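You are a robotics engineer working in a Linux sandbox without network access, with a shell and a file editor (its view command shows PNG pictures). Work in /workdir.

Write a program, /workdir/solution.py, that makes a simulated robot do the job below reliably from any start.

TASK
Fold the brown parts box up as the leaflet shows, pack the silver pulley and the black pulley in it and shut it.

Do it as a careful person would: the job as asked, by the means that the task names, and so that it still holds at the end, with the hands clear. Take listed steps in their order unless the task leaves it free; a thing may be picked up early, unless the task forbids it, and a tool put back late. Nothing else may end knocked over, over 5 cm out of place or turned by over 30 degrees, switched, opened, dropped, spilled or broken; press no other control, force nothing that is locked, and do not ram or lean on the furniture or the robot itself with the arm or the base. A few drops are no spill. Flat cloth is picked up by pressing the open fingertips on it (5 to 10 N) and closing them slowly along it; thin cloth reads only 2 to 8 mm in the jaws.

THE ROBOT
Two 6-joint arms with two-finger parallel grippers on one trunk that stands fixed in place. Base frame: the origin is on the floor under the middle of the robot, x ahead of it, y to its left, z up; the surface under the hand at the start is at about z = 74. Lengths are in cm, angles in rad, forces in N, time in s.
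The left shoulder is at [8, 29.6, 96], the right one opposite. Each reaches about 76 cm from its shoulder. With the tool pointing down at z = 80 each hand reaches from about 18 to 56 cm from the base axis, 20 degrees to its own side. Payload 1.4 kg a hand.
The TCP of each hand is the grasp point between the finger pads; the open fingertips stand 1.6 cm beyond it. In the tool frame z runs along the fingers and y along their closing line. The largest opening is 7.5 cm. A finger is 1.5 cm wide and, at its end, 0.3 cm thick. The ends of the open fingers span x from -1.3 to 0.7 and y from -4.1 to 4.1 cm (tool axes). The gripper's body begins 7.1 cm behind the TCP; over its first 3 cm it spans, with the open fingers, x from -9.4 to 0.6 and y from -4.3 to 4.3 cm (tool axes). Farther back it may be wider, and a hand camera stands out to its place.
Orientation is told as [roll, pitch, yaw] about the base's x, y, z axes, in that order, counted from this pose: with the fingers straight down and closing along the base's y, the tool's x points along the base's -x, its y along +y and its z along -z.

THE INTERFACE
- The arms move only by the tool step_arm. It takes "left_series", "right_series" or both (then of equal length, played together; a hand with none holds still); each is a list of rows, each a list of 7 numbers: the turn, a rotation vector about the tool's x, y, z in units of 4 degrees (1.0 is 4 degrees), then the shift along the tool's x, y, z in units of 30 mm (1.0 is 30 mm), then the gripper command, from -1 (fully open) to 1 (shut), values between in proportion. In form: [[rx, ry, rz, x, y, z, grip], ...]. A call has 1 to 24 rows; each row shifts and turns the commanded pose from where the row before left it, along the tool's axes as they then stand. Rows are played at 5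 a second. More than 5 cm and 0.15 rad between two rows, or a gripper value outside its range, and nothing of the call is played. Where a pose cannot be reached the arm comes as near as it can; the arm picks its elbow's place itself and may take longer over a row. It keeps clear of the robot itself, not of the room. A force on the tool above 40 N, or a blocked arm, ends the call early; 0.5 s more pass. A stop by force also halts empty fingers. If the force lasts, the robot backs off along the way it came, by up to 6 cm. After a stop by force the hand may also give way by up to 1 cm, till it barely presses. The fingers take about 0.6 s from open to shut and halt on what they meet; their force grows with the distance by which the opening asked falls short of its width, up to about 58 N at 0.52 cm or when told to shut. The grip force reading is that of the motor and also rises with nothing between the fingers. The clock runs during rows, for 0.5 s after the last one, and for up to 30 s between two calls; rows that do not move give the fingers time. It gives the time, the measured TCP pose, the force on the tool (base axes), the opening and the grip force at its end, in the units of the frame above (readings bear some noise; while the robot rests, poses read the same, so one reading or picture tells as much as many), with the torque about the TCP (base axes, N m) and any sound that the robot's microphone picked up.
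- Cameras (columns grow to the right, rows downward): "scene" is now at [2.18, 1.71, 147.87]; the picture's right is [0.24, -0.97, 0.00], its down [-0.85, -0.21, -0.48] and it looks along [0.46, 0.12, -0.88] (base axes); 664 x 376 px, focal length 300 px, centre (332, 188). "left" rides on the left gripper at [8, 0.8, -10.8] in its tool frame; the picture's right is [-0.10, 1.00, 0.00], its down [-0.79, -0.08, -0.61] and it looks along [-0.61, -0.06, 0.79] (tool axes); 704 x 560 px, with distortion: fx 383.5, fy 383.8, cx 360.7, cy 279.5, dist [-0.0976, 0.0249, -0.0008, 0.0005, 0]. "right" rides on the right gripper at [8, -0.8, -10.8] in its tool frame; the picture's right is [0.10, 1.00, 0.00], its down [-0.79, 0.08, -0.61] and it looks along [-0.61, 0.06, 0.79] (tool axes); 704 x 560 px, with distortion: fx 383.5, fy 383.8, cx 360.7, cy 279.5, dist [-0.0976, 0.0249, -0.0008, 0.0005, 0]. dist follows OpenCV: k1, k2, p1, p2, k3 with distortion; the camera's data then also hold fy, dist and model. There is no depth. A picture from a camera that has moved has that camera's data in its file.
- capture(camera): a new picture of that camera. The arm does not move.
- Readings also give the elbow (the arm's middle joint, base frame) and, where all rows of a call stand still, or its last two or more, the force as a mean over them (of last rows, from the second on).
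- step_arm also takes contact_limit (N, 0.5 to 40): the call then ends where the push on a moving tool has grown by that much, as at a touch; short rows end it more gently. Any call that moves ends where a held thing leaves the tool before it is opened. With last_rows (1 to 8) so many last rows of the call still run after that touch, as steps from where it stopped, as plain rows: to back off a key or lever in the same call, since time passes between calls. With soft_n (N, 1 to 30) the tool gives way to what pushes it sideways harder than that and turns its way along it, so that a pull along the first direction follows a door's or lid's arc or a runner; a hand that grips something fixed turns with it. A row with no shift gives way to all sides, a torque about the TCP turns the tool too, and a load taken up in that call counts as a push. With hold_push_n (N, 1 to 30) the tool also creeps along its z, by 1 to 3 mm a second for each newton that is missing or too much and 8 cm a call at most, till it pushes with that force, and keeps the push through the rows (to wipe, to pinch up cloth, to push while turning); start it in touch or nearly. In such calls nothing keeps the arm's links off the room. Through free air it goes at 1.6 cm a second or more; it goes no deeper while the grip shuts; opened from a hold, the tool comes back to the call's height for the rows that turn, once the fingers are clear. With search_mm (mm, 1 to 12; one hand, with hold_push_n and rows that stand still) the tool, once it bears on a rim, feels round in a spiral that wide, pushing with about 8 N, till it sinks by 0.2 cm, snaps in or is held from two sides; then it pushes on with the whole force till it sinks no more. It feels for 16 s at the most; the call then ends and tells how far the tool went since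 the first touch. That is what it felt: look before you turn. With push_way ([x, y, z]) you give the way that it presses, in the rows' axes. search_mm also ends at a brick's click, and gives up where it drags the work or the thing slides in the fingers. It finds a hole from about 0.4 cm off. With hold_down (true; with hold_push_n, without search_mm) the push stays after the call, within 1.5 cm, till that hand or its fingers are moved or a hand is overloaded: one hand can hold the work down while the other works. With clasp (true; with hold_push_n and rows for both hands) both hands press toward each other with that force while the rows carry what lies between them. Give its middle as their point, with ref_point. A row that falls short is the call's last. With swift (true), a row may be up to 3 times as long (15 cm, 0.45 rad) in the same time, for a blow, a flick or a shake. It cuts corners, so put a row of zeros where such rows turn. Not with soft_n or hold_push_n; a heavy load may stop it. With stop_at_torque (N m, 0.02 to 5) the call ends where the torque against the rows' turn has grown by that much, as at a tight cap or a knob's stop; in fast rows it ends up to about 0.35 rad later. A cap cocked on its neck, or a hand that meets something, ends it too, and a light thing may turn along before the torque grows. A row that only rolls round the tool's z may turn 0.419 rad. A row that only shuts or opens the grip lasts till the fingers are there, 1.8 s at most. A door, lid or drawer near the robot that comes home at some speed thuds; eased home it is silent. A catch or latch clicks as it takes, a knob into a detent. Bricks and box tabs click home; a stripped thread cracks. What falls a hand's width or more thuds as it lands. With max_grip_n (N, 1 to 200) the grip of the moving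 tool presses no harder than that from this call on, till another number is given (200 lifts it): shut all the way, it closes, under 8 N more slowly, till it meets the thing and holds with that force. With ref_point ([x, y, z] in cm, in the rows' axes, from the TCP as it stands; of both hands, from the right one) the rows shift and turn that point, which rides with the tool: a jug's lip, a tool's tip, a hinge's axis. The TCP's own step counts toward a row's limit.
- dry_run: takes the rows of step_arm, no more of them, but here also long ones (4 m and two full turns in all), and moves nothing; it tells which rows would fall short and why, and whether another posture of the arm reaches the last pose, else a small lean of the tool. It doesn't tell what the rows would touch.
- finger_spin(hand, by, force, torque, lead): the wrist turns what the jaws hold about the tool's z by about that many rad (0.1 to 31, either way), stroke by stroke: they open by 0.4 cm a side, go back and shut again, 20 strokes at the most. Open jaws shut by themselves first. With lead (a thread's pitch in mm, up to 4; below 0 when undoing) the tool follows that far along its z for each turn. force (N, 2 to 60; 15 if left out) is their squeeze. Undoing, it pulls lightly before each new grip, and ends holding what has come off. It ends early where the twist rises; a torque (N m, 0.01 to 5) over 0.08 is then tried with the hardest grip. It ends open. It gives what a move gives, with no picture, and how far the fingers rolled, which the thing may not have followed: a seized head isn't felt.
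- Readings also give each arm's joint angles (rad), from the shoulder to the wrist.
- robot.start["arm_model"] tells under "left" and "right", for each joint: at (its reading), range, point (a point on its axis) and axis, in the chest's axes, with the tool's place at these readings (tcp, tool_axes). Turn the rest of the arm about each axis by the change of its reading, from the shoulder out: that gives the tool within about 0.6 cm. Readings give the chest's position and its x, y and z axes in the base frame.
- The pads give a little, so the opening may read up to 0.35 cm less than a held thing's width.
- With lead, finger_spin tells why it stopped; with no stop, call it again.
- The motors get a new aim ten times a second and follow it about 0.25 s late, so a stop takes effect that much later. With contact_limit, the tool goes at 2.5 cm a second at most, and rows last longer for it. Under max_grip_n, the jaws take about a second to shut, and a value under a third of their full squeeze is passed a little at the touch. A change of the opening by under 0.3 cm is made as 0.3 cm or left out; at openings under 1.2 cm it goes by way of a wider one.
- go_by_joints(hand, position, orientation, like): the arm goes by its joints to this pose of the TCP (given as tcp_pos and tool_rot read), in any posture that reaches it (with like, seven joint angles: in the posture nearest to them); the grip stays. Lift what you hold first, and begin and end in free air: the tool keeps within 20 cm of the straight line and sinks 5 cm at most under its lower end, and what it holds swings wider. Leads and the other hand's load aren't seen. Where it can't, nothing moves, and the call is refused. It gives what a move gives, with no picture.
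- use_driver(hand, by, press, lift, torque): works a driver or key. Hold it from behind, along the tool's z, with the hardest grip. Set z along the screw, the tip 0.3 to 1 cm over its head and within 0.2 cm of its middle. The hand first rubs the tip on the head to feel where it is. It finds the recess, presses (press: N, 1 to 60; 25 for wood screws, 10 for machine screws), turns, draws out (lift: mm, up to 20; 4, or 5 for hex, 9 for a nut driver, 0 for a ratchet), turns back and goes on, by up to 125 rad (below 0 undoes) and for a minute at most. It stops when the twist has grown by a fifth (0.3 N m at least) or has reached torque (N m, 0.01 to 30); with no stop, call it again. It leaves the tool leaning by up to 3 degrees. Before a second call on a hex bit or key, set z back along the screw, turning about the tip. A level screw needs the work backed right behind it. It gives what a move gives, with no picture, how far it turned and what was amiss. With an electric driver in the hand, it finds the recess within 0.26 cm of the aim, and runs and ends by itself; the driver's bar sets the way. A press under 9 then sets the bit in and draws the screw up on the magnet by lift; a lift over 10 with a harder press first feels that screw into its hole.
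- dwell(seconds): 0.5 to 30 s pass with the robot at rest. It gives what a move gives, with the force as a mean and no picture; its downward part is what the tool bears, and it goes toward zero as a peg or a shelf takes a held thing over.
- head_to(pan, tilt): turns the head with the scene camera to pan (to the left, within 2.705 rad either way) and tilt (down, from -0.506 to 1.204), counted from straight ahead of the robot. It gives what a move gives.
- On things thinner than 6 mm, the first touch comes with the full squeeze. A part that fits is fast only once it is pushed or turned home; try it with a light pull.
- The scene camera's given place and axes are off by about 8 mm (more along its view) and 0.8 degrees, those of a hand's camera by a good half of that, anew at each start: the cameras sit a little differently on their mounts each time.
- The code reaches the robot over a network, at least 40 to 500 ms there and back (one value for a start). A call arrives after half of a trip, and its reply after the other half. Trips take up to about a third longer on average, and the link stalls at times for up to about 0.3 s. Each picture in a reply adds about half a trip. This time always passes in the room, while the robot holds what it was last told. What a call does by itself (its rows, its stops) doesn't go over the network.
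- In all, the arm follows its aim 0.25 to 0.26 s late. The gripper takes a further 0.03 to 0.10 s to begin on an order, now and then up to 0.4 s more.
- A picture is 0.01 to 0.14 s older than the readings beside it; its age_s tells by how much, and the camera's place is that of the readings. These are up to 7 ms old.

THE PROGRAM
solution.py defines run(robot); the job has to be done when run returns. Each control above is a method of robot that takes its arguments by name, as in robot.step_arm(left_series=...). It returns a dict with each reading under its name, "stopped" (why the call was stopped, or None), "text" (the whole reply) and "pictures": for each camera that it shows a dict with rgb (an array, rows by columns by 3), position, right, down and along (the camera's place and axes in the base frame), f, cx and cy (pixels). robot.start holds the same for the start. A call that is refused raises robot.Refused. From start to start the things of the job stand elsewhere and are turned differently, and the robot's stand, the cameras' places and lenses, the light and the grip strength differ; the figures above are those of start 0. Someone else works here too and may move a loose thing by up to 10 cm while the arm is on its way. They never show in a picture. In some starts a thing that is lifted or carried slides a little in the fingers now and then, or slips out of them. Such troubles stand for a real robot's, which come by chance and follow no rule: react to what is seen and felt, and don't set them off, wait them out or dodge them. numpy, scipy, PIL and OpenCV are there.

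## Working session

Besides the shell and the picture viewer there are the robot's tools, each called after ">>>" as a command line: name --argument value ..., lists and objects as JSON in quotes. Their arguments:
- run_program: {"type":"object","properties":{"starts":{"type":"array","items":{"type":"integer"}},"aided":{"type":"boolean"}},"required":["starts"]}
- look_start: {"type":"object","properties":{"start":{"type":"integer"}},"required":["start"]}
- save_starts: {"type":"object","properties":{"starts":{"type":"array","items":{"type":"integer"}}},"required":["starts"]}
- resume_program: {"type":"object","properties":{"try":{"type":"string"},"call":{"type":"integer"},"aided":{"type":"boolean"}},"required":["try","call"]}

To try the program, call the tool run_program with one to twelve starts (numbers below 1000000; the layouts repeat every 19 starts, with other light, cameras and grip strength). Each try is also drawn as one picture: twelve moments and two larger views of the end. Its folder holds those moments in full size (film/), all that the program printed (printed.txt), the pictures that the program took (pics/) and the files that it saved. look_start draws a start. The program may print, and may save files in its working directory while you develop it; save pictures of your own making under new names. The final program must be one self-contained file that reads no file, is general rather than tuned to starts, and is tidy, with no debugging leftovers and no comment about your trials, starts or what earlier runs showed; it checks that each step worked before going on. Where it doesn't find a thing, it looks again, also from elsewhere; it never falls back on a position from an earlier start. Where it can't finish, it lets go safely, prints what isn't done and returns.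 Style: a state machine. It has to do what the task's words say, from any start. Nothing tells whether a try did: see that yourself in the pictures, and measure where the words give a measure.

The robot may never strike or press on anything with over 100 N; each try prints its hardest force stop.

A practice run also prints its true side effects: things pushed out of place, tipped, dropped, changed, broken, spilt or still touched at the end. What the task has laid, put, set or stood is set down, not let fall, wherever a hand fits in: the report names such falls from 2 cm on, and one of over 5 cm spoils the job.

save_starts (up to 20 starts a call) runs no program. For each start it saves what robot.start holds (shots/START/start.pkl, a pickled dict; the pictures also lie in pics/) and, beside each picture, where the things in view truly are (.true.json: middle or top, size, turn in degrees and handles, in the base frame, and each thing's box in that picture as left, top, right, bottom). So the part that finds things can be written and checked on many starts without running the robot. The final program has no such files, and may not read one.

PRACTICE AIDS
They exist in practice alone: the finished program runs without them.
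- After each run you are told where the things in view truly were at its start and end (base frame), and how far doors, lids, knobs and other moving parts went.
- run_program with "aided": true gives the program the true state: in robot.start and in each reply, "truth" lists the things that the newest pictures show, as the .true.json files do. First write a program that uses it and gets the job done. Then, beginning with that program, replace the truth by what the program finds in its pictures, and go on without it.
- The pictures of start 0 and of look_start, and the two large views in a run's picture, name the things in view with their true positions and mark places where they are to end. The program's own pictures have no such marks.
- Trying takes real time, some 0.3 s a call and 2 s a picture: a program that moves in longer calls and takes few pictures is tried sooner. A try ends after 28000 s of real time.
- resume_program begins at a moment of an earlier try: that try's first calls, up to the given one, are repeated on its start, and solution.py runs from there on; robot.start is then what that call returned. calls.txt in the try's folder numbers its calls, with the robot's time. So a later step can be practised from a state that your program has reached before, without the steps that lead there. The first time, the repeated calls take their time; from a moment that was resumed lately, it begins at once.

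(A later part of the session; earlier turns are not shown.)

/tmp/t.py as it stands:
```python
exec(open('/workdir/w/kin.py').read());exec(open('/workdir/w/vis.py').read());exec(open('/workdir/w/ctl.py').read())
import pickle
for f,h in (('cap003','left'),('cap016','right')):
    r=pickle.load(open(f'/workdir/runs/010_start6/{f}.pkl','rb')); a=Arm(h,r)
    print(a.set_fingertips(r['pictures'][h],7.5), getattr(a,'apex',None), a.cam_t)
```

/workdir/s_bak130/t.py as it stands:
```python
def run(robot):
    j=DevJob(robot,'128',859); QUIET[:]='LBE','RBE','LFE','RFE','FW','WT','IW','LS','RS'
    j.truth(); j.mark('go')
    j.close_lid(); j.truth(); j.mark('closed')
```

```bash
cd /workdir && cat s/e_ways.py s/k_states.py s/x_dev.py s/t.py
```

```text
# ---------------------------------------------------------------- the job

ROLL = 36           # how far a hand leans over a panel that it folds, in degrees
COMFORT = 0.13      # least joint margin of a planned pose, in rad
LEAST_ROOM = 0.04
GRIP_HEIGHT = 0.6   # of the fingertips over the underside of a pulley
BRIDGE = 0.66       # width of the wall top


class Pinch:
    """One finger stands on the card `inset` inside a crease; the other takes the panel beyond it by its edge."""

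    def __init__(self, fold, hand, along, flip, pitch):
        self.fold, self.hand, self.out = fold, hand, vec(*fold.outward, 0)
        self.axis = np.cross(self.out, Z)
        self.point = vec(*fold.point, CARD) + along * self.axis
        self.R = tool(math.degrees(math.atan2(self.out[1], self.out[0])) - 90 + 180 * flip, pitch)
        self.inset = 3.0

    def way(self, roll, width, press=0.0, rows=1, jaws=None, lift=0.0):
        Q = about(self.axis, roll)
        tip = self.point - self.inset * self.out + Q @ (self.out * width / 2 + Z * tip_drop(self.R, 0)) + Z * lift
        return Way(tip, Q @ self.R, width if jaws is None else jaws, -Z * press, rows)

    def keys(self): return [self.way(0, 6, lift=7), self.way(-6, 6, lift=-2), self.way(ROLL + 4, 4, lift=-4), self.way(0, 6), self.way(ROLL, 4)]

    def edge(self, angle, short=0.0):
        """How far out from the crease and how high over the card the panel's outer face is, that short of its edge."""
        along = self.fold.length - short
        return along * cosd(angle) + CARD / 2 * sind(angle), along * sind(angle) - CARD / 2 * (1 + cosd(angle))

    def touching(self, angle, height, short=0.0):
        """Roll and opening at which that point of the panel lies that high on the outer finger."""
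        out, up = self.edge(angle, short)
        span = math.hypot(self.inset + out, up)
        return math.degrees(math.atan2(up, self.inset + out) - math.asin(min(1, height / span))), math.sqrt(max(span ** 2 - height ** 2, 0))


# slack: how far along the crease a pinch may sit; inset: how far inside it the inner finger may stand
Fold = namedtuple('Fold', 'point outward length slack inset', defaults=(5.0,))
FOLDS = {'right side': Fold((9.15, 0), (1, 0), 3.92, 4), 'left side': Fold((-9.15, 0), (-1, 0), 3.92, 4),
         'inner wall': Fold((0, -12.73), (0, -1), 3.74, 3, 3.9), 'front wall': Fold((0, -8.16), (0, -1), 4.7, 3),
         'right wing': Fold((8.68, 20.8), (1, 0), 3.14, 2.5), 'left wing': Fold((-8.68, 20.8), (-1, 0), 3.14, 2.5),
         'flap': Fold((0, 27.34), (0, 1), 3.16, 3)}
EARS = {'left front ear': (-1, -1), 'right front ear': (1, -1), 'left back ear': (-1, 1), 'right back ear': (1, 1)}


FOOT = vec(0, -8.16, CARD / 2)      # the front wall's crease


def heading(angle): return vec(0, -cosd(angle), sind(angle))
def ridge(wall, top): return FOOT + 3.91 * heading(wall) + BRIDGE * heading(wall + top)


class Clamp:
    """One finger behind the front wall, the other over the hem that it carries."""
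    HEIGHT = 2.5

    def __init__(self, hand, yaw, pitch, x): self.hand, self.R, self.x = hand, tool(yaw, pitch), x

    def way(self, wall, lean, width, push=NONE, rows=1, back=0.0, jaws=None):
        Q, outer = about(X, lean), FOOT + X * self.x + self.HEIGHT * heading(wall) + CARD / 2 * heading(wall - 90)
        return Way(outer + Q @ vec(0, width / 2, back + tip_drop(self.R, 0) / 2), Q @ self.R, width if jaws is None else jaws, push, rows)

    def on_hem(self, hem, push=NONE, rows=1):
        """The front wall upright, and the hem bent by that angle."""
        inner = ridge(90, 0.42 * hem) + 2.2 * heading(90 + hem) + CARD / 2 * heading(hem)
        span, lean = inner[1] - FOOT[1] + CARD / 2, max(0, math.degrees(math.atan2(inner[2] - CARD / 2 - self.HEIGHT, inner[1] - FOOT[1] + CARD / 2)))
        Q, width = about(X, lean), span / cosd(lean)
        return Way(inner + X * self.x + Q @ vec(0, -width / 2, tip_drop(self.R, 0) / 2), Q @ self.R, width, push, rows)


def finger_corners(R, depth):
    """Corners of the shut fingers that far behind their end, from the middle of their end."""
    return np.array([[x * (0.7 + 0.8 * depth * (x < 0)), y * (0.3 + 0.2 * depth), -depth] for x in (-1, 1) for y in (-1, 1)]) @ R.T


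class Thumb:
    """Shut fingertips that push a panel over: with their side against its edge, and past upright with their end on its face."""
    SHORT = 1.1

    def __init__(self, fold, hand, R, along):
        self.length, self.hand, self.R, self.out = fold.length, hand, R, vec(*fold.outward, 0)
        self.point = vec(*fold.point, CARD / 2) + along * np.cross(self.out, Z)
        self.lead = [float(-(finger_corners(R, depth) @ self.out).min()) for depth in (0, self.SHORT)]
        self.overhang = (self.lead[1] - self.lead[0]) / self.SHORT

    def normal(self, angle): return Z * cosd(angle) - self.out * sind(angle)

    def way(self, angle, push=NONE, rows=1, lift=0.0, aside=0.0):
        radial = self.out * cosd(angle) + Z * sind(angle)
        short = np.interp(angle, (30, 80, 110, 150), (self.SHORT, 1.5, 1.5, 1.2))
        touch = self.point + self.length * radial - short * (Z if angle < 90 else radial) - self.normal(angle) * CARD / 2
        tip = touch + self.out * (aside + np.interp(angle, (80, 110), self.lead[::-1]))
        return Way(vec(*tip[:2], max(tip[2], 0) + tip_drop(self.R, 0) + lift), self.R, 0.0, push, rows)


class Sweep:
    """Shut fingertips against the outer face of an ear. An ear that is pushed by its upper edge jams on the floor,
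    so the tips lead, start low and lift it over the first part of its way."""

    def __init__(self, name, side, hand, R, follow):
        (self.sx, self.sy), self.hand, self.R, self.follow = EARS[name], hand, R, follow
        self.up, self.inward = vec(self.sx * cosd(side), 0, sind(side)), vec(-self.sx * sind(side), 0, cosd(side))

    def touch(self, angle, height):
        """Fingertips, tool axes, the ear's normal, and how much farther the fingers stand out at its upper edge than at their end."""
        along, normal = cosd(angle) * self.sy * Y + sind(angle) * self.inward, cosd(angle) * self.inward - sind(angle) * self.sy * Y
        R = rot_z(math.radians(self.sx * self.sy * self.follow * max(angle, 0))) @ self.R
        corners = np.r_[finger_corners(R, 0), finger_corners(R, 3.9 - height)]
        reach = corners @ normal
        lever = np.average(corners @ along, weights=np.exp(4 * reach))
        tip = vec(self.sx * 9.15, self.sy * 7.82, 0) + self.up * height + along * (3.4 - lever) - normal * (reach.max() + CARD / 2)
        return tip, R, normal, reach[4:].max() - reach[:4].max()

    def way(self, angle, push=0.0, lift=0.0, rows=1, height=None):
        tip, R, normal, _ = self.touch(angle, height or np.interp(angle, (-25, 45, 105, 150), (1, 1.7, 2.1, 1.6)))
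        return Way(tip + Z * lift, R, 0.0, normal * push, rows)

    def penalty(self): return sum(weight * max(0, self.touch(angle, 1.5)[3] + 0.15) for angle, weight in ((10, 0.15), (40, 0.08), (85, 0.08), (130, 0.03)))


def grip_offset(R):
    """Where the fingertips are from the middle of the underside of a pulley that they hold."""
    return 0.9 * R[:, 2] * [1, 1, 0] + Z * (GRIP_HEIGHT + tip_drop(R, 0) / 2)


def upright_tools(leans=(0, 14, 27)):
    """Tool axes all round, upright and leaning every way, with the lean of each."""
    return [(about(rot_z(math.radians(way)) @ X, lean) @ tool(yaw), lean) for yaw in range(0, 360, 30)
            for lean in leans for way in range(0, 360 if lean else 1, 45)]


    # ---- the states

    def learn_hands(self):
        self.calibrate_scene()
        for hand in SIGN:
            self.calibrate(hand, 9)

    def centre(self):
        self.choose_home()
        self.note('home', self.home)
        self.slide_to(Frame.on_table(*self.home))
        self.calibrate_scene()
        for hand in SIGN:
            self.calibrate(hand, 4)

    def raise_sides(self):
        for name in ('right side', 'left side'):
            self.crease(name, 70)

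    def fold_ears(self):
        for name in EARS:
            self.repeat(lambda: self.fold_ear(name, 150), lambda: self.angles[name] > 78, f'the {name} does not stay in')
            self.mark(name)
        for name in ('left side', 'right side'):
            self.set_side(name, 93)

    def bend_hem(self):
        self.crease('inner wall', 33)
        self.repeat(self.crease_top, lambda: self.angle('inner wall') > 70, 'the wall top does not stay bent')

    def close_front(self):
        self.crease('front wall', 15)
        self.repeat(self.lock, lambda: self.angles['front wall'] > 82, 'the front wall does not lock')

    def fold_lid_panels(self):
        self.crease('flap', 48, 105)
        for name in ('left wing', 'right wing'):
            self.crease(name, 88, 165)

    def stand_back_wall(self):
        self.repeat(self.raise_back, lambda: self.angles['back wall'] + self.angles['lid'] > 18, 'the back wall does not stay up')

    def shut(self):
        self.close_lid()

    def repeat(self, step, done, trouble):
        for _ in range(3):
            if not done():
                step()
        if not done():
            raise Setback(trouble)

    def withdraw(self):
        """Set down what is held, and draw both hands back from whatever they touch."""
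        hand, self.load = self.load, None
        if hand and self.arms[hand].opening > 1:
            tip, R = self.arms[hand].actual()
            self.set_down(hand, Way(self.box.into(vec(*tip[:2], TABLE + grip_offset(R)[2])), self.box.R.T @ R), OPEN)
        for hand in sorted(SIGN, key=lambda hand: self.arms[hand].width == OPEN):
            if self.arms[hand].actual()[0][2] < TABLE + 22:
                with suppress(Setback):
                    self.rig.retreat(hand)
        self.rig.rest()

    def run(self, state='survey'):
        setbacks = 0
        while state:
            step, touches, after = STATES[state]
            try:
                if setbacks:
                    self.withdraw()
                    if self.rig.bench:
                        self.sense(None, touches)
                step(self)
                state, setbacks = after, 0
                self.mark(f'> {state}')
            except Setback as setback:
                print(f'{state}: {setback}')
                setbacks += 1
                self.mark('setback')
                if setbacks > self.patience:
                    return


SIDES = [(name, 0, 100) for name in ('left side', 'right side')]
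HEM = [('inner wall', 0, 100), ('wall top', 0, 100)]
LID = [('back wall', 0, 95), ('lid', -10, 95)]
# name: what is done, the creases that it may change (with their range), the next state
STATES = {
    'survey': (Job.survey, [], 'learn the hands'),
    'learn the hands': (Job.learn_hands, [], 'clear the pulleys away'),
    'clear the pulleys away': (Job.clear_away, [], 'centre the blank'),
    'centre the blank': (Job.centre, [], 'raise the sides'),
    'raise the sides': (Job.raise_sides, SIDES, 'fold the ears'),
    'fold the ears': (Job.fold_ears, SIDES + [(name, -50, 115) for name in EARS], 'bend the hem'),
    'bend the hem': (Job.bend_hem, HEM, 'close the front'),
    'close the front': (Job.close_front, [('front wall', 0, 100)] + HEM, 'fold the flap and wings'),
    'fold the flap and wings': (Job.fold_lid_panels, [(name, 0, 115) for name in ('flap', 'left wing', 'right wing')], 'raise the back wall'),
    'raise the back wall': (Job.stand_back_wall, LID, 'pack the pulleys'),
    'pack the pulleys': (Job.pack, [], 'shut the lid'),
    'shut the lid': (Job.shut, LID, None),
}
import pickle, glob, copy
np.set_printoptions(precision=2,suppress=True,linewidth=200)
SHORT={'left side':'LS','right side':'RS','left front ear':'LFE','right front ear':'RFE','left back ear':'LBE','right back ear':'RBE','front wall':'FW','wall top':'WT','inner wall':'IW','back wall':'BW','lid':'LID','left wing':'LW','right wing':'RW','flap':'FL'}
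QUIET=[]
_print=print
def print(*a,**k):
    if OFFLINE: _print(*a,**k)
    else:
        with open('log.txt','a') as f: _print(*a,file=f,**k)
OFFLINE='OFFLINE' in globals()
STD=('clock','left_','right_','chest','head pan','left joints','right joints','stops so far')
def notes(r): return ' | '.join(l for l in r['text'].split('\n') if not l.startswith(STD))
def true_state(r):
    A={}; box=None; P={}
    for t in r.get('truth') or []:
        n=t['name']; m=n[16:].replace('lid ','') if n[16:]!='lid' else 'lid'
        if n=='brown parts box': box=(*t['centre'],t['yaw'],t['tilt'])
        elif m in SHORT: A[m]=t['now']
        elif 'pulley' in n: P[n.split()[0]]=t['centre']
    return box,A,P
def true_frame(r):
    T={t['name']:t for t in r['truth']}; a=[];b=[]
    for n,k,v in (('','centre',(0,0)),(' left side','pivot',(-9.15,0)),(' right side','pivot',(9.15,0)),(' front wall','pivot',(0,-8.16)),(' back wall','pivot',(0,8.16))):
        n='brown parts box'+n
        if n in T: a.append(complex(*v)); b.append(complex(*T[n][k][:2]))
    if len(a)<2: return None
    a=np.array(a);b=np.array(b); z=np.sum((b-b.mean())*np.conj(a-a.mean())); z/=abs(z); c=b.mean()-z*a.mean()
    return Frame.on_table(c.real,c.imag,math.degrees(np.angle(z)))
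def true_text(r):
    box,A,P=true_state(r)
    return ' '.join(f'{SHORT[k]}={A[k]:.0f}' for k in SHORT if k in A and abs(A[k])>1.5 and SHORT[k] not in QUIET)+' B'+str(box).replace(' ','')
class DevJob(Job):
    verbose=False; patience=2
    def __init__(s,robot,run=None,k=0):
        super().__init__(robot); s.k=k; s.r=robot.start; s.states={}; call=s.rig.call
        def logged(name,**kw):
            try: r=call(name,**kw)
            finally: s.k+=1
            s.r={**s.r,**r}
            if name!='capture' and notes(r) and name!='go_by_joints': print('   NOTE',s.k,notes(r)[:250])
            if s.verbose and name=="step_arm": s.show(*[h for h in SIGN if h+"_series" in kw and s.box.into(s.arms[h].goal[0])[2]<5.9 and not (s.arms[h].width==OPEN and s.verbose==2)])
            return r
        s.rig.call=logged
        if run: s.restore(run,k)
    def show(s,*hands):
        for h in hands:
            a=s.arms[h]; tip,R=a.actual()
            print(' ',s.k,h[0],'to',s.box.into(a.goal[0]),'err',(tip-a.goal[0])@s.box.R,(np.degrees(rotvec(R@a.goal[1].T))@s.box.R).round(1),'w%.1f/%.1f g%.1f'%(a.opening,a.width,a.squeeze),'F',(np.array(s.r[h+'_ft_force'])@s.box.R).round(0),true_text(s.r))
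    def mark(s,label=''):
        s.states[s.k]=copy.deepcopy(plain(({h:dict(a.__dict__) for h,a in s.arms.items()},{k:v for k,v in s.__dict__.items() if k not in('rig','arms','r','states','k','verbose','raw','tA','tB')},s.rig.bench)))
        pickle.dump(s.states,open('states2.pkl','wb')); print('MARK',s.k,label,'t=%.0f'%s.r['clock'],true_text(s.r))
    def restore(s,run,k):
        A,D,s.rig.bench=unplain(pickle.load(open(glob.glob(f'/workdir/runs/{run}*/states2.pkl')[0],'rb')))[k]; s.__dict__.update(D)
        for h in A: s.arms[h].__dict__.update({'trim':NONE,**A[h]})
    def note(s,*a): print(s.k,*[round(float(v),2) if isinstance(v,float) else v for v in a],true_text(s.r) if a[0]=='held' else '')
    trust=True
    def view(s,camera):
        v=super().view(camera); s.raw.append(dict(cam=camera,pic=dict(s.r['pictures'][camera]),eye=v.camera)); s.tA.update(true_state(s.r)[1]); s.tB=true_frame(s.r) or s.tB
        return v
    raw=[]; tA={}; tB=None
    def sense(s,hand=None,changed=()):
        s.raw=[]; s.tA={}; before=(s.box,dict(s.angles))
        try: views=super().sense(hand,changed)
        finally: pickle.dump(plain(dict(raw=s.raw,before=before,changed=changed,box=s.tB,angles=s.tA)),open(f'sense_{s.k:03d}.pkl','wb'))
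        bad={k:(s.angles[k],v) for k,v in s.tA.items() if abs(s.angles[k]-v)>3.5 and k not in('wall top','inner wall')}
        if 'wall top' in s.tA and 'inner wall' in s.tA and abs(s.angle('inner wall')-s.tA['wall top']-s.tA['inner wall'])>4: bad.update({k:(s.angles[k],s.tA[k]) for k in('wall top','inner wall')})
        sh=Shape(s.angles); ag=[v.agreement(sh)[0] for v in views]
        if any(abs(a-b)>6 for a,b in bad.values()) or changed or s.verbose or ag[0].mean()<0.25: print('  see',s.k,hand,(s.tB.into(s.box.p) if s.tB else None),' '.join('%d/%.2f'%(len(a),a.mean()) for a in ag if len(a)),*[f'{SHORT[n]}={s.angles[n]:.0f}' for n,_,_ in changed],*[f'BAD {SHORT[k]} {a:.0f} true {b:.0f}' for k,(a,b) in bad.items()])
        if s.trust:
            if 'wall top' in s.tA and 'inner wall' in s.tA and abs(s.angles['wall top']-s.tA['wall top'])>7: s.angles.update({k:s.tA[k] for k in('wall top','inner wall')}); bad.pop('wall top',0); bad.pop('inner wall',0)
            for k,(a,b) in bad.items():
                if abs(a-b)>7: s.angles[k]=b
        return views
    def drag(s,goal):
        super().drag(goal); s.mark('dragged')
    def truth(s):
        s.rig.call('capture',camera='scene'); s.box=true_frame(s.r) or s.box; s.angles.update(true_state(s.r)[1])
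    def calibrate(s,hand,height):
        super().calibrate(hand,height); s.note('  true box',s.tB and s.tB.into(s.box.p),s.tB and s.box.yaw-s.tB.yaw)
    def set_scene(s):
        s.scene=None; s.truth(); v=s.view('scene'); v.play=vec(.015,.015,.06,1.5,1.5,1); fit_box([v],s.angles,dict.fromkeys(s.angles,0.01),(24,12,6,3,2))
        s.scene=Frame(s.box.R@v.box.R.T@v.camera.R,s.box.out(v.box.into(v.camera.p)))
def plain(o):
    if isinstance(o,Bench): return ('@nt','mkbench',[plain(o.__dict__)])
    if isinstance(o,tuple) and hasattr(o,'_fields'): return ('@nt',type(o).__name__,[plain(v) for v in o])
    if isinstance(o,dict): return {k:plain(v) for k,v in o.items()}
    if isinstance(o,(list,tuple)): return type(o)(plain(v) for v in o)
    return o
def unplain(o):
    if isinstance(o,tuple) and len(o)==3 and isinstance(o[0],str) and o[0]=='@nt': return globals()[o[1]](*[unplain(v) for v in o[2]])
    if isinstance(o,dict): return {k:unplain(v) for k,v in o.items()}
    if isinstance(o,(list,tuple)): return type(o)(unplain(v) for v in o)
    return o
def mkbench(d):
    b=Bench.__new__(Bench); b.__dict__.update(d); return b
def run(robot):
    j=DevJob(robot,'125_start7',219); j.verbose=True
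    j.crease('left side',68); j.verbose=False; j.mark('sides')
```

```bash
cd /workdir && cat s/c_rig.py s/f_base.py
```

```text
# ---------------------------------------------------------------- moving the arms

OPEN = 7.5
MOST_GIVE = 0.18        # a joint is never asked to stand farther than this beyond its place, in rad
Way = namedtuple('Way', 'tip R width push rows', defaults=(None, NONE, 1))     # push: force of the fingertips, in N


class Setback(Exception):
    """A step did not go as planned."""


class Arm:
    """One arm: what it was told, what it reads and how its readings differ from the truth."""

    def __init__(self, hand, reply):
        self.hand = hand
        along, right = unit([-8, -0.8 * SIGN[hand], 10.43]), unit([-0.1 * SIGN[hand], 1, 0])
        self.mount = Frame(np.stack([right, np.cross(along, right), along], 1), vec(8, 0.8 * SIGN[hand], -10.8))
        self.eye, self.apexes = self.mount, []
        self.offset, self.shift = np.zeros(6), np.zeros(3)
        self.read(reply)
        self.width = self.opening
        self.stand_still()

    def read(self, reply):
        R = Rotation.from_euler('xyz', reply[self.hand + '_tool_rot']).as_matrix() @ DOWN
        self.reading = vec(*reply[self.hand + '_tcp_pos']), R
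        self.q, _, self.spheres = inverse(self.hand, *self.reading)
        self.opening, self.squeeze = reply[self.hand + '_width'], reply[self.hand + '_gripper_force']

    def stand_still(self):
        self.aim, self.goal, self.push, self.trim, self.in_step = self.reading, self.actual(), NONE, NONE, False

    def actual(self, q=None):
        """Fingertips and tool axes at these joint readings."""
        tcp, R, _ = forward(self.hand, (self.q if q is None else q) + self.offset)
        return tcp + R @ TIP + self.shift, R

    def posture(self, tip, R):
        """Joint readings, margin and spheres of the arm with its fingertips there."""
        q, margin, spheres = inverse(self.hand, tip - self.shift - R @ TIP, R)
        q = q - self.offset
        return q, np.minimum(margin, np.minimum(q - LOWEST, HIGHEST - q).min(-1)), spheres

    def command(self, tip, R, push):
        """The pose to ask for, so that the soft joints exert the push."""
        q = self.posture(tip + self.trim, R)[0]
        give = forward(self.hand, q)[2][:3].T @ push / 100 / STIFFNESS
        return forward(self.hand, np.clip(q + give / max(1, np.abs(give).max() / MOST_GIVE), LOWEST + 0.02, HIGHEST - 0.02))[:2]

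    def camera(self):
        tip, R = self.actual()
        return Frame(R @ self.eye.R, tip + R @ (self.eye.p - TIP))

    def forget(self, everything):
        if everything:
            self.offset, self.shift, self.eye = np.zeros(6), NONE, self.mount
            self.stand_still()

    def find_fingertips(self, view):
        """Note where the middle between the open fingertips lies in the camera's own frame."""
        half, camera = self.opening / 2 + 0.1, view.camera
        seen = [finger_apex(view.rgb, view.project(camera.out(self.mount.into(APEX + Y * side * half)))) for side in (-1, 1)]
        if all(pixel is not None for pixel in seen):
            rays = view.rays(seen) @ camera.R
            depths = np.linalg.lstsq(self.mount.R @ rays.T * [-1, 1], 2 * half * Y, rcond=None)[0]
            self.apexes.append(depths @ rays / 2)

    def calibrate(self, sightings):
        """Fit the errors of the joints and of the camera's mount to (joint readings, true frame of the camera)."""
        apex = np.median(self.apexes or [self.mount.into(APEX)], 0)

        def misfit(v):
            parts = [v / vec(0.05, 0.015, 0.015, 0.04, 0.04, 0.03, 3, 3, 3, 0.008, 0.008, 0.008)]
            for q, camera in sightings:
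                tcp, R, _ = forward(self.hand, q + v[:6])
                parts += [(camera.out(apex) - tcp - R @ APEX - v[6:9]) / 0.08, rotvec(camera.R @ (R @ turn(v[9:]) @ self.mount.R).T) / 0.003]
            return np.concatenate(parts)
        fit, goal = least_squares(misfit, np.zeros(12), loss='soft_l1', f_scale=2), self.posture(*self.goal)[0]
        self.offset, self.shift, R = fit.x[:6], fit.x[6:9], turn(fit.x[9:]) @ self.mount.R
        self.eye, self.goal = Frame(R, APEX - R @ apex), self.actual(goal)
        return np.median(np.linalg.norm(fit.fun[12:].reshape(-1, 6), axis=1))


class Rig:
    """Both arms, moved by fingertip poses."""

    def __init__(self, robot):
        self.robot = robot
        self.arms = {hand: Arm(hand, robot.start) for hand in SIGN}
        self.bench, self.clicks = None, 0

    def call(self, name, **arguments):
        try:
            reply = getattr(self.robot, name)(**arguments)
        except self.robot.Refused as refusal:
            raise Setback(f'{name} was refused: {refusal}')
        self.clicks += reply['text'].count('click')
        for arm in self.arms.values():
            if arm.hand + '_tcp_pos' in reply:
                arm.read(reply)
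        return reply

    def wait(self, seconds): self.call('dwell', seconds=seconds)

    def room(self, hand, tip, R):
        """How comfortably an arm takes a pose (below 0: not at all), and its spheres."""
        _, margin, spheres = self.arms[hand].posture(tip, R)
        # A pose under the table stands for a hand that presses on it.
        held_up = spheres + self.arms[hand].shift + Z * np.maximum(TABLE - tip[..., None, 2:], 0)
        gap = np.minimum(gap_to_body(spheres), (held_up[..., 2] - RADII - TABLE + 1)[..., BULK].min(-1))
        if self.bench:
            gap = np.minimum(gap, (self.bench.gap(held_up) - RADII).min(-1))
        return np.minimum(margin, gap / 10), spheres

    def move(self, ways, frame=BASE, pace=3.0, **options):
        """Take the fingertips of one or both hands through their ways, given in that frame."""
        tracks = {}
        for hand, path in ways.items():
            arm, tracks[hand] = self.arms[hand], []
            for way in path:
                (tip0, R0), tip, R, push = arm.goal, frame.out(way.tip), frame.R @ way.R, frame.R @ way.push
                spin, width = rotvec(R0.T @ R), arm.width if way.width is None else way.width
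                n = math.ceil(max(np.linalg.norm(tip - tip0) / pace, np.linalg.norm(spin) / (0.04 * pace),
                                  np.linalg.norm(push - arm.push) / 3, way.rows) - 1e-6)
                for t in np.arange(1, n + 1) / n:
                    pose = arm.command(tip0 + t * (tip - tip0), R0 @ turn(t * spin), arm.push + t * (push - arm.push))
                    tracks[hand].append((*pose, arm.width + t * (width - arm.width)))
                arm.goal, arm.push, arm.width = (tip, R), push, width
        self.play(tracks, **options)

    def play(self, tracks, **options):
        """Send lists of commanded poses and openings as rows."""
        count = max(map(len, tracks.values()))
        queue = [{hand: track[min(i, len(track) - 1)] for hand, track in tracks.items()} for i in range(count)]
        while queue:
            series, sources = {hand: [] for hand in queue[0]}, []
            for i, targets in enumerate(queue):
                while len(sources) < 24 and (not sources or sources[-1] != (i, True)):
                    sources.append((i, all([self.add_row(series[hand], self.arms[hand], *targets[hand]) for hand in series])))
            reply = self.call('step_arm', **{hand + '_series': rows for hand, rows in series.items()}, **options)
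            if 'left the tool' in reply['text']:
                # A panel has sprung from between the fingers, which makes both arms forget what they were told.
                row = int(reply['text'].split('stopped in row ')[1].split()[0]) if 'stopped in row ' in reply['text'] else len(sources)
                targets, *queue = queue[sources[row - 1][0]:]
                for hand, arm in self.arms.items():
                    if hand in targets or arm.push.any():
                        self.tell(hand, *targets.get(hand, arm.aim)[:2])
                    else:
                        arm.stand_still()
            elif reply['stopped'] or 'short by' in reply['text'] or 'out of reach' in reply['text']:
                for arm in self.arms.values():
                    arm.stand_still()
                raise Setback(f'the move was cut short ({reply["stopped"] or "out of reach"})')
            else:
                queue = queue[sources[-1][0] + sources[-1][1]:]

    @staticmethod
    def add_row(rows, arm, tcp, R, width):
        """Append the longest row toward a pose and tell whether it gets there."""
        shift, spin = arm.aim[1].T @ (tcp - arm.aim[0]), rotvec(arm.aim[1].T @ R)
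        share = 1 / max(1, np.linalg.norm(shift) / 4.5, np.linalg.norm(spin) / 0.14)
        grip = np.clip(1 - 2 * width / OPEN, -1, 1)
        rows.append([float(v) for v in (*spin * share / math.radians(4), *shift * share / 3, grip)])
        arm.aim = arm.aim[0] + arm.aim[1] @ shift * share, arm.aim[1] @ turn(spin * share)
        return share == 1

    def tell(self, hand, tcp, R):
        """Give an arm its pose outright, so that the pose which the next rows count from is known."""
        self.call('go_by_joints', hand=hand, position=tcp.tolist(), orientation=Rotation.from_matrix(R @ DOWN).as_euler('xyz').tolist())
        self.arms[hand].aim, self.arms[hand].in_step = (tcp, R), True

    def get_in_step(self, hand):
        arm = self.arms[hand]
        q = np.clip(arm.q - vec(0, 0.06, 0, 0, 0, 0), LOWEST + 0.08, HIGHEST - 0.08)
        self.tell(hand, *forward(hand, q)[:2])
        arm.goal, arm.push = arm.actual(q), NONE

    def route(self, hand, start, end, height):
        """Joint readings from one posture to another, arched up to that height over the table."""
        arm = self.arms[hand]
        (tip0, _), (tip1, _) = arm.actual(start), arm.actual(end)
        length = np.linalg.norm(tip1 - tip0) + 10 * np.abs(end - start)[3:].max()
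        n, route = max(2, math.ceil(max(length / 2.6, np.abs(end - start).max() / 0.09))), []
        for t in np.arange(1, n + 1) / n:
            q = start + t * (end - start)
            tip = arm.actual(q)[0]
            least = min(max(TABLE + height, min(tip0[2], tip1[2])), tip0[2] + 1.5 * t * length, tip1[2] + 1.5 * (1 - t) * length)
            q[1] -= max(0, least - tip[2]) / np.linalg.norm((tip - shoulder(hand))[:2])
            route.append(np.clip(q, LOWEST + 0.02, HIGHEST - 0.02))
        return route

    def resting(self, hand): return vec(-0.45, -0.1, 1.75, 1.25, math.pi / 2, 0)

    def travel(self, hand, tip, R, width=None, frame=BASE, height=10):
        """Go through free air to a pose, by way of the resting posture where the direct way is tight."""
        self.travel_to_posture(hand, self.arms[hand].posture(frame.out(tip), frame.R @ R)[0], width, height)

    def travel_to_posture(self, hand, end, width=None, height=10):
        arm, other = self.arms[hand], self.arms[OTHER[hand]]
        if not arm.in_step:
            self.get_in_step(hand)
        start, rest = arm.posture(*arm.goal)[0], self.resting(hand)
        beside = inverse(other.hand, *other.aim)[2]

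        def ease(route):
            room, spheres = self.room(hand, *map(np.array, zip(*map(arm.actual, route))))
            return min(room.min(), rooms_between(spheres, beside[None])[0], 0.1) - 0.0002 * len(route)

        def backed_off(q):
            tip, R = arm.actual(q)
            return [arm.posture(tip + offset, R)[0] for offset in (vec(0, 10 * SIGN[hand], 2), vec(-6, 8 * SIGN[hand], 2), vec(7, 8 * SIGN[hand], 2), 6 * Z)]
        route = self.route(hand, start, end, height)
        if ease(route) < 0.08:
            tucked = [np.r_[q[0], rest[1:4], q[4:]] for q in (start, end)]
            vias = [[q] for q in backed_off(start) + backed_off(end)] + [tucked, [tucked[0], rest, tucked[1]]]
            route = max([route] + [sum((self.route(hand, a, b, height) for a, b in zip([start] + via, via + [end])), []) for via in vias], key=ease)
        arm.width = arm.width if width is None else width
        arm.goal, arm.push, arm.trim = arm.actual(end), NONE, NONE
        self.play({hand: [(*forward(hand, q)[:2], arm.width) for q in route]})

    def park(self, hand, height=10):
        arm = self.arms[hand]
        if np.abs(arm.q - self.resting(hand)).max() > 0.1:
            self.travel_to_posture(hand, self.resting(hand), max(arm.width, 1.5), height)

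    def retreat(self, hand):
        """Draw a hand back from what it touches, by the way that leaves the most room."""
        arm, other = self.arms[hand], self.arms[OTHER[hand]]
        tip, R = arm.actual()

        def ease(back):
            room, spheres = self.room(hand, tip + np.outer((0.3, 0.6, 1), back), np.array([R] * 3))
            return min(room.min(), rooms_between(spheres, other.spheres[None])[0], 0.06) + 0.002 * (back[2] - back @ R[:, 2]) - 0.002 * np.linalg.norm(back)
        back = max([7 * unit(way + 0.6 * aside) for way in (Z, -R[:, 2]) for aside in (NONE, X, -X, Y, -Y)], key=ease)
        arm.trim, width = NONE, min(OPEN, arm.opening + 1.5 * (arm.opening > 0.2))
        self.move({hand: [Way(tip, R, width, rows=5), Way(tip + back, R, rows=6)]}, max_grip_n=200)

    def rest(self):
        """Park both arms, the outer one first."""
        for hand in sorted(SIGN, key=lambda hand: -SIGN[hand] * self.arms[hand].reading[0][1]):
            self.park(hand)
class Job:
    def __init__(self, robot):
        self.rig = Rig(robot)
        self.arms = self.rig.arms
        self.box, self.angles = None, dict.fromkeys(NAMES[1:], 0.0)
        self.scene, self.home, self.load = None, None, None

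    def angle(self, name):
        return self.angles[name] + (self.angles['wall top'] if name == 'inner wall' else 0)

    # ---- looking

    def view(self, camera):
        picture = self.rig.call('capture', camera=camera)['pictures'][camera]
        if camera in SIGN:
            return View(picture, self.arms[camera].camera(), self.box)
        axes = Rotation.from_matrix(np.array([picture['right'], picture['down'], picture['along']]).T).as_matrix()
        return View(picture, self.scene or Frame(axes, vec(*picture['position'])), self.box)

    def sense(self, hand=None, changed=()):
        """Update the box from the scene camera and a hand's camera; changed: (crease, least angle, greatest angle)."""
        self.box = self.box.flat()
        views = [self.view(camera) for camera in ([hand] if hand else []) + ['scene']]
        unsure = [name for name, _, _ in changed]
        found = self.locate(views[-1], [self.box, search_box(views[-1], self.angles, 13, 36)], unsure).flat()
        if hand:
            self.locate(views[0], [self.box] + [found] * (apart(found, self.box) > 0.6), unsure)
        angles = self.angles
        for name, low, high in changed:
            angles = scan_angle(views, angles, name, low, high)
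        doubt = {name: 4 if abs(angle) > 2 or name in unsure else 0.5 for name, angle in angles.items()}
        self.angles = fit_box(views, angles, doubt, (6, 3, 2))
        self.box = views[0].box if hand and apart(views[0].box, found) < 1.8 else views[-1].box.flat()
        return views

    def locate(self, view, guesses, unsure):
        """Fit the box in a view from each of some guesses, and keep the best fit; the first guess is preferred."""
        fits = []
        for i, view.box in enumerate(guesses):
            fit_box([view], self.angles, FIXED, (24, 12, 6, 3), unsure)
            fits.append((view.fit(self.angles, unsure) - 0.03 * i, view.box))
        view.box = max(fits, key=lambda fit: fit[0])[1]
        return view.box

    # ---- planning

    def rate(self, options, avoid=()):
        """options: (hand, ways, penalty); avoid: points to keep clear of. Returns the room that each leaves and the spheres of its arm."""
        tips, axes, widths = (np.array([[way[k] for way in ways] for _, ways, _ in options], float) for k in range(3))
        room, spheres = np.zeros(len(options)), np.zeros((*widths.shape, len(RADII), 3))
        for hand in SIGN:
            mine = np.array([option[0] == hand for option in options])
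            if mine.any():
                margins, spheres[mine] = self.rig.room(hand, self.box.out(tips[mine]), self.box.R @ axes[mine])
                room[mine] = margins.min(1)
        for i in np.nonzero((room > 0) & (len(avoid) > 0))[0]:
            room[i] = min(room[i], 0.08 + gap_to_hand(avoid, tips[i], axes[i], widths[i])[tips[i, :, 2] > 0].min() / 5)
        return room, spheres

    @staticmethod
    def worth(room, penalty): return np.where(room > LEAST_ROOM, np.minimum(room, 0.22) - 2 * np.maximum(0, COMFORT - room) - penalty, -np.inf)

    def best(self, options, avoid=()):
        worth = self.worth(self.rate(options, avoid)[0], [option[2] for option in options])
        return worth.max(), int(np.argmax(worth))

    def best_pair(self, first, second, avoid=(), second_avoid=()):
        """The best two options, one for each hand, that keep clear of each other."""
        (room, spheres), (room2, spheres2) = self.rate(first, avoid), self.rate(second, second_avoid)
        hands2, penalty2 = np.array([option[0] for option in second]), np.array([option[2] for option in second])
        best = (-np.inf, None)
        for i in np.argsort(-self.worth(room, [option[2] for option in first]))[:150]:
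            least, penalty = np.minimum(room[i], room2), first[i][2] + penalty2
            rivals = np.nonzero((hands2 != first[i][0]) & (self.worth(least, penalty) > best[0] + 0.003))[0]
            if len(rivals):
                worth = self.worth(np.minimum(least[rivals], rooms_between(spheres[i], spheres2[rivals])), penalty[rivals])
                best = max(best, (worth.max(), (i, rivals[np.argmax(worth)])), key=lambda b: b[0])
        return best

    def choose(self, plan, what, good=0.1):
        """The choice that a plan makes. Where it would be cramped, the box is first slid to a place that suits it."""
        for _ in range(3):
            (worth, choice), here = plan(), self.box
            if worth >= good:
                break

            def merit(place):
                self.box = Frame.on_table(*place)
                moved = np.linalg.norm(self.box.p[:2] - here.p[:2]) + abs(place[2] - here.yaw) / 4
                return plan()[0] - 0.002 * moved if self.fits(self.box) else -np.inf
            place, best = max(((p, merit(p)) for p in (vec(*here.p[:2], here.yaw), self.home)), key=lambda b: b[1])
            for step, factors in ((2 * X, (-3, -2, -1, 1, 2, 3)), (3 * Y, (-2, -1, 1, 2)), (8 * Z, (-1, 1))):
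                if best < good + 0.03:
                    place, best = max([(place, best)] + [(place + k * step, merit(place + k * step)) for k in factors], key=lambda b: b[1])
            self.box = here
            self.note('relocate', what, float(worth), place, float(best))
            if not best > worth + 0.04:
                break
            self.slide_to(Frame.on_table(*place))
        else:
            worth, choice = plan()
        if worth == -np.inf:
            raise Setback(f'the hands do not reach {what}')
        self.note('worth', what, float(worth))
        return choice

    def fits(self, box):
        """Whether the box would lie on the mat there, clear of the other things."""
        points = box.out(Shape(self.angles).points()[::6] * [1, 1, 0])
        return self.rig.bench.on_mat(points).min() > -0.5 and self.rig.bench.gap(points).min() > 1.2

    def pick(self, options, what, avoid=(), good=0.1): return self.choose(lambda: self.best(options, avoid), what, good)

    def pick_with_holder(self, options, spots, what, avoid=(), good=0.05):
        """The best option together with a pose in which the other hand holds the box down."""
        holds = [(hand, [Way(vec(*spot, CARD + tip_drop(R, OPEN)) + off, R, OPEN) for off in (-8 * R[:, 2], NONE, -3 * Z, -4 * R[:, 2])], 0.001 * abs(pitch))
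                 for yaw in range(0, 360, 30) for pitch in (-28, -14, 0, 12, 24) for R in [tool(yaw, pitch)] for spot in spots for hand in SIGN]
        rims = Shape(self.angles).rims()
        i, j = self.choose(lambda: self.best_pair(options, holds, avoid, rims), what, good)
        return i, (holds[j][0], holds[j][1][1])

    # ---- basic moves

    def move(self, hand, ways, **options): self.rig.move({hand: ways}, self.box, **options)

    def steer(self, hand, ways, axes=(1, 1, 1), tries=1, most=1.6, **options):
        """Move, and trim the next moves by what the fingertips have missed along these axes of the box."""
        arm = self.arms[hand]
        for _ in range(tries):
            self.move(hand, ways, **options)
            miss = (arm.goal[0] - arm.actual()[0]) @ self.box.R * axes
            trim = arm.trim + self.box.R @ miss * 0.8
            arm.trim, ways = trim / max(1, np.linalg.norm(trim) / most), [ways[-1]._replace(rows=2)]
            if np.linalg.norm(miss) < 0.15:
                break

    def approach(self, hand, way, height=10):
        self.box = self.box.flat()
        self.rig.travel(hand, way.tip, way.R, way.width, self.box, height)

    def touch_off(self, hand, way, level=0.0):
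        """Feel for the surface under a way, and correct the height of the box by it."""
        tip = vec(*way.tip[:2], level + tip_drop(way.R, way.width))
        self.steer(hand, [way._replace(tip=tip + Z * 1.2, rows=5)], max_grip_n=200)
        self.move(hand, [way._replace(tip=tip, push=-Z * 6, rows=rows) for rows in (5, 2)])
        self.box = Frame(self.box.R, self.box.p + Z * np.clip(self.box.into(self.arms[hand].actual()[0])[2] - tip[2], -1, 1))
        self.note('touch', self.box.into(self.arms[hand].actual()[0])[2] - tip[2], self.box.p[2] - TABLE)
        self.move(hand, [way._replace(tip=tip + Z * 0.5, rows=3)])

    def hold_down(self, hand, way, press):
        tip, R = way.tip, way.R
        self.approach(hand, Way(tip - R[:, 2] * 8, R, way.width))
        self.steer(hand, [Way(tip - R[:, 2] * 5, R)])
        self.move(hand, [Way(tip - R[:, 2], R), Way(tip, R, rows=3), Way(tip, R, push=-Z * press, rows=3)], max_grip_n=200)

    def let_go(self, hand):
        tip, R = self.arms[hand].goal
        self.rig.move({hand: [Way(tip, R, rows=3), Way(tip - R[:, 2], R, rows=2), Way(tip - R[:, 2] * 8, R)]})

    def slide_to(self, goal):
        for _ in range(5):
            if apart(self.box, goal) < 1.3:
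                break
            self.drag(goal)

    def drag(self, goal):
        """Slide the box over the mat with fingertips pressed on it: with one hand, or with both to turn it."""
        press, rims, self.box = 11, Shape(self.angles).rims(), self.box.flat()
        lid = ((0, 20), (4, 17), (-4, 17)) if self.angles['back wall'] < 5 else ()
        for share, both in ((1, True), (0.6, True), (1, False), (0.35, True), (0.7, False), (0.45, False), (0.25, False)):
            spin, shift = share * (goal.yaw - self.box.yaw), share * self.box.into(goal.p) * [1, 1, 0]
            if both and (abs(spin) < 3 or not lid):
                continue
            spin = spin if both else np.clip(spin, *np.linalg.norm(shift) * vec(-2, 2))

            def options(spots):
                return [(hand, [Way(t * shift + about(Z, t * spin) @ vec(*spot, CARD + tip_drop(R, OPEN) + dz), about(Z, t * spin) @ R, OPEN)
                                for t, dz in ((0, 0), (0, 7), (0.5, -1), (1.1, -1), (1, 7))], 0.001 * abs(pitch))
                        for yaw in range(0, 360, 30) for pitch in (-25, -12, 0, 15) for R in [tool(yaw, pitch)] for spot in spots for hand in SIGN]

            def clear(options): return [option for option, room in zip(options, self.rate([(h, keys[:2], 0) for h, keys, _ in options], rims)[0]) if room > 0.1]
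            lists = [clear(options(spots)) for spots in ([((0, 0), (0, -3), (3, -2), (-3, -2)), lid] if both else [((0, 0), (0, 3), (3, 0), (-3, 0)) + lid])]
            worth, choice = -np.inf, None
            if all(lists):
                worth, choice = self.best_pair(*lists) if both else self.best(*lists)
            if worth > 0.06:
                break
        if worth == -np.inf:
            raise Setback('the hands do not reach the box')
        plans = {options[i][0]: options[i][1] for options, i in zip(lists, np.atleast_1d(choice))}
        self.note('drag', share, both, float(worth), {h: k[0].tip for h, k in plans.items()})
        self.rig.rest()
        for hand, keys in plans.items():
            self.hold_down(hand, keys[0], press)
        ends = {hand: keys[-1].tip - Z * 7 for hand, keys in plans.items()}
        pulls = {hand: (ends[hand] - keys[0].tip) / max(2, np.linalg.norm(ends[hand] - keys[0].tip)) * 0.45 * press - Z * press for hand, keys in plans.items()}
        steps = np.linspace(0, 1, 3 + int(max(np.linalg.norm(ends[hand] - keys[0].tip) for hand, keys in plans.items()) + abs(spin) / 4))
        self.rig.move({hand: [Way(t * shift + about(Z, t * spin) @ keys[0].tip, about(Z, t * spin) @ keys[0].R, push=pulls[hand], rows=1 if t else 4) for t in steps]
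                       for hand, keys in plans.items()}, self.box)
        self.rig.move({hand: [Way(ends[hand], keys[-1].R, push=-Z * press / 2, rows=3)] for hand, keys in plans.items()}, self.box)
        for hand in plans:
            self.let_go(hand)
            self.rig.park(hand)
        self.box = Frame(self.box.R @ about(Z, 0.85 * spin), self.box.out(0.9 * shift))
        self.sense()
```

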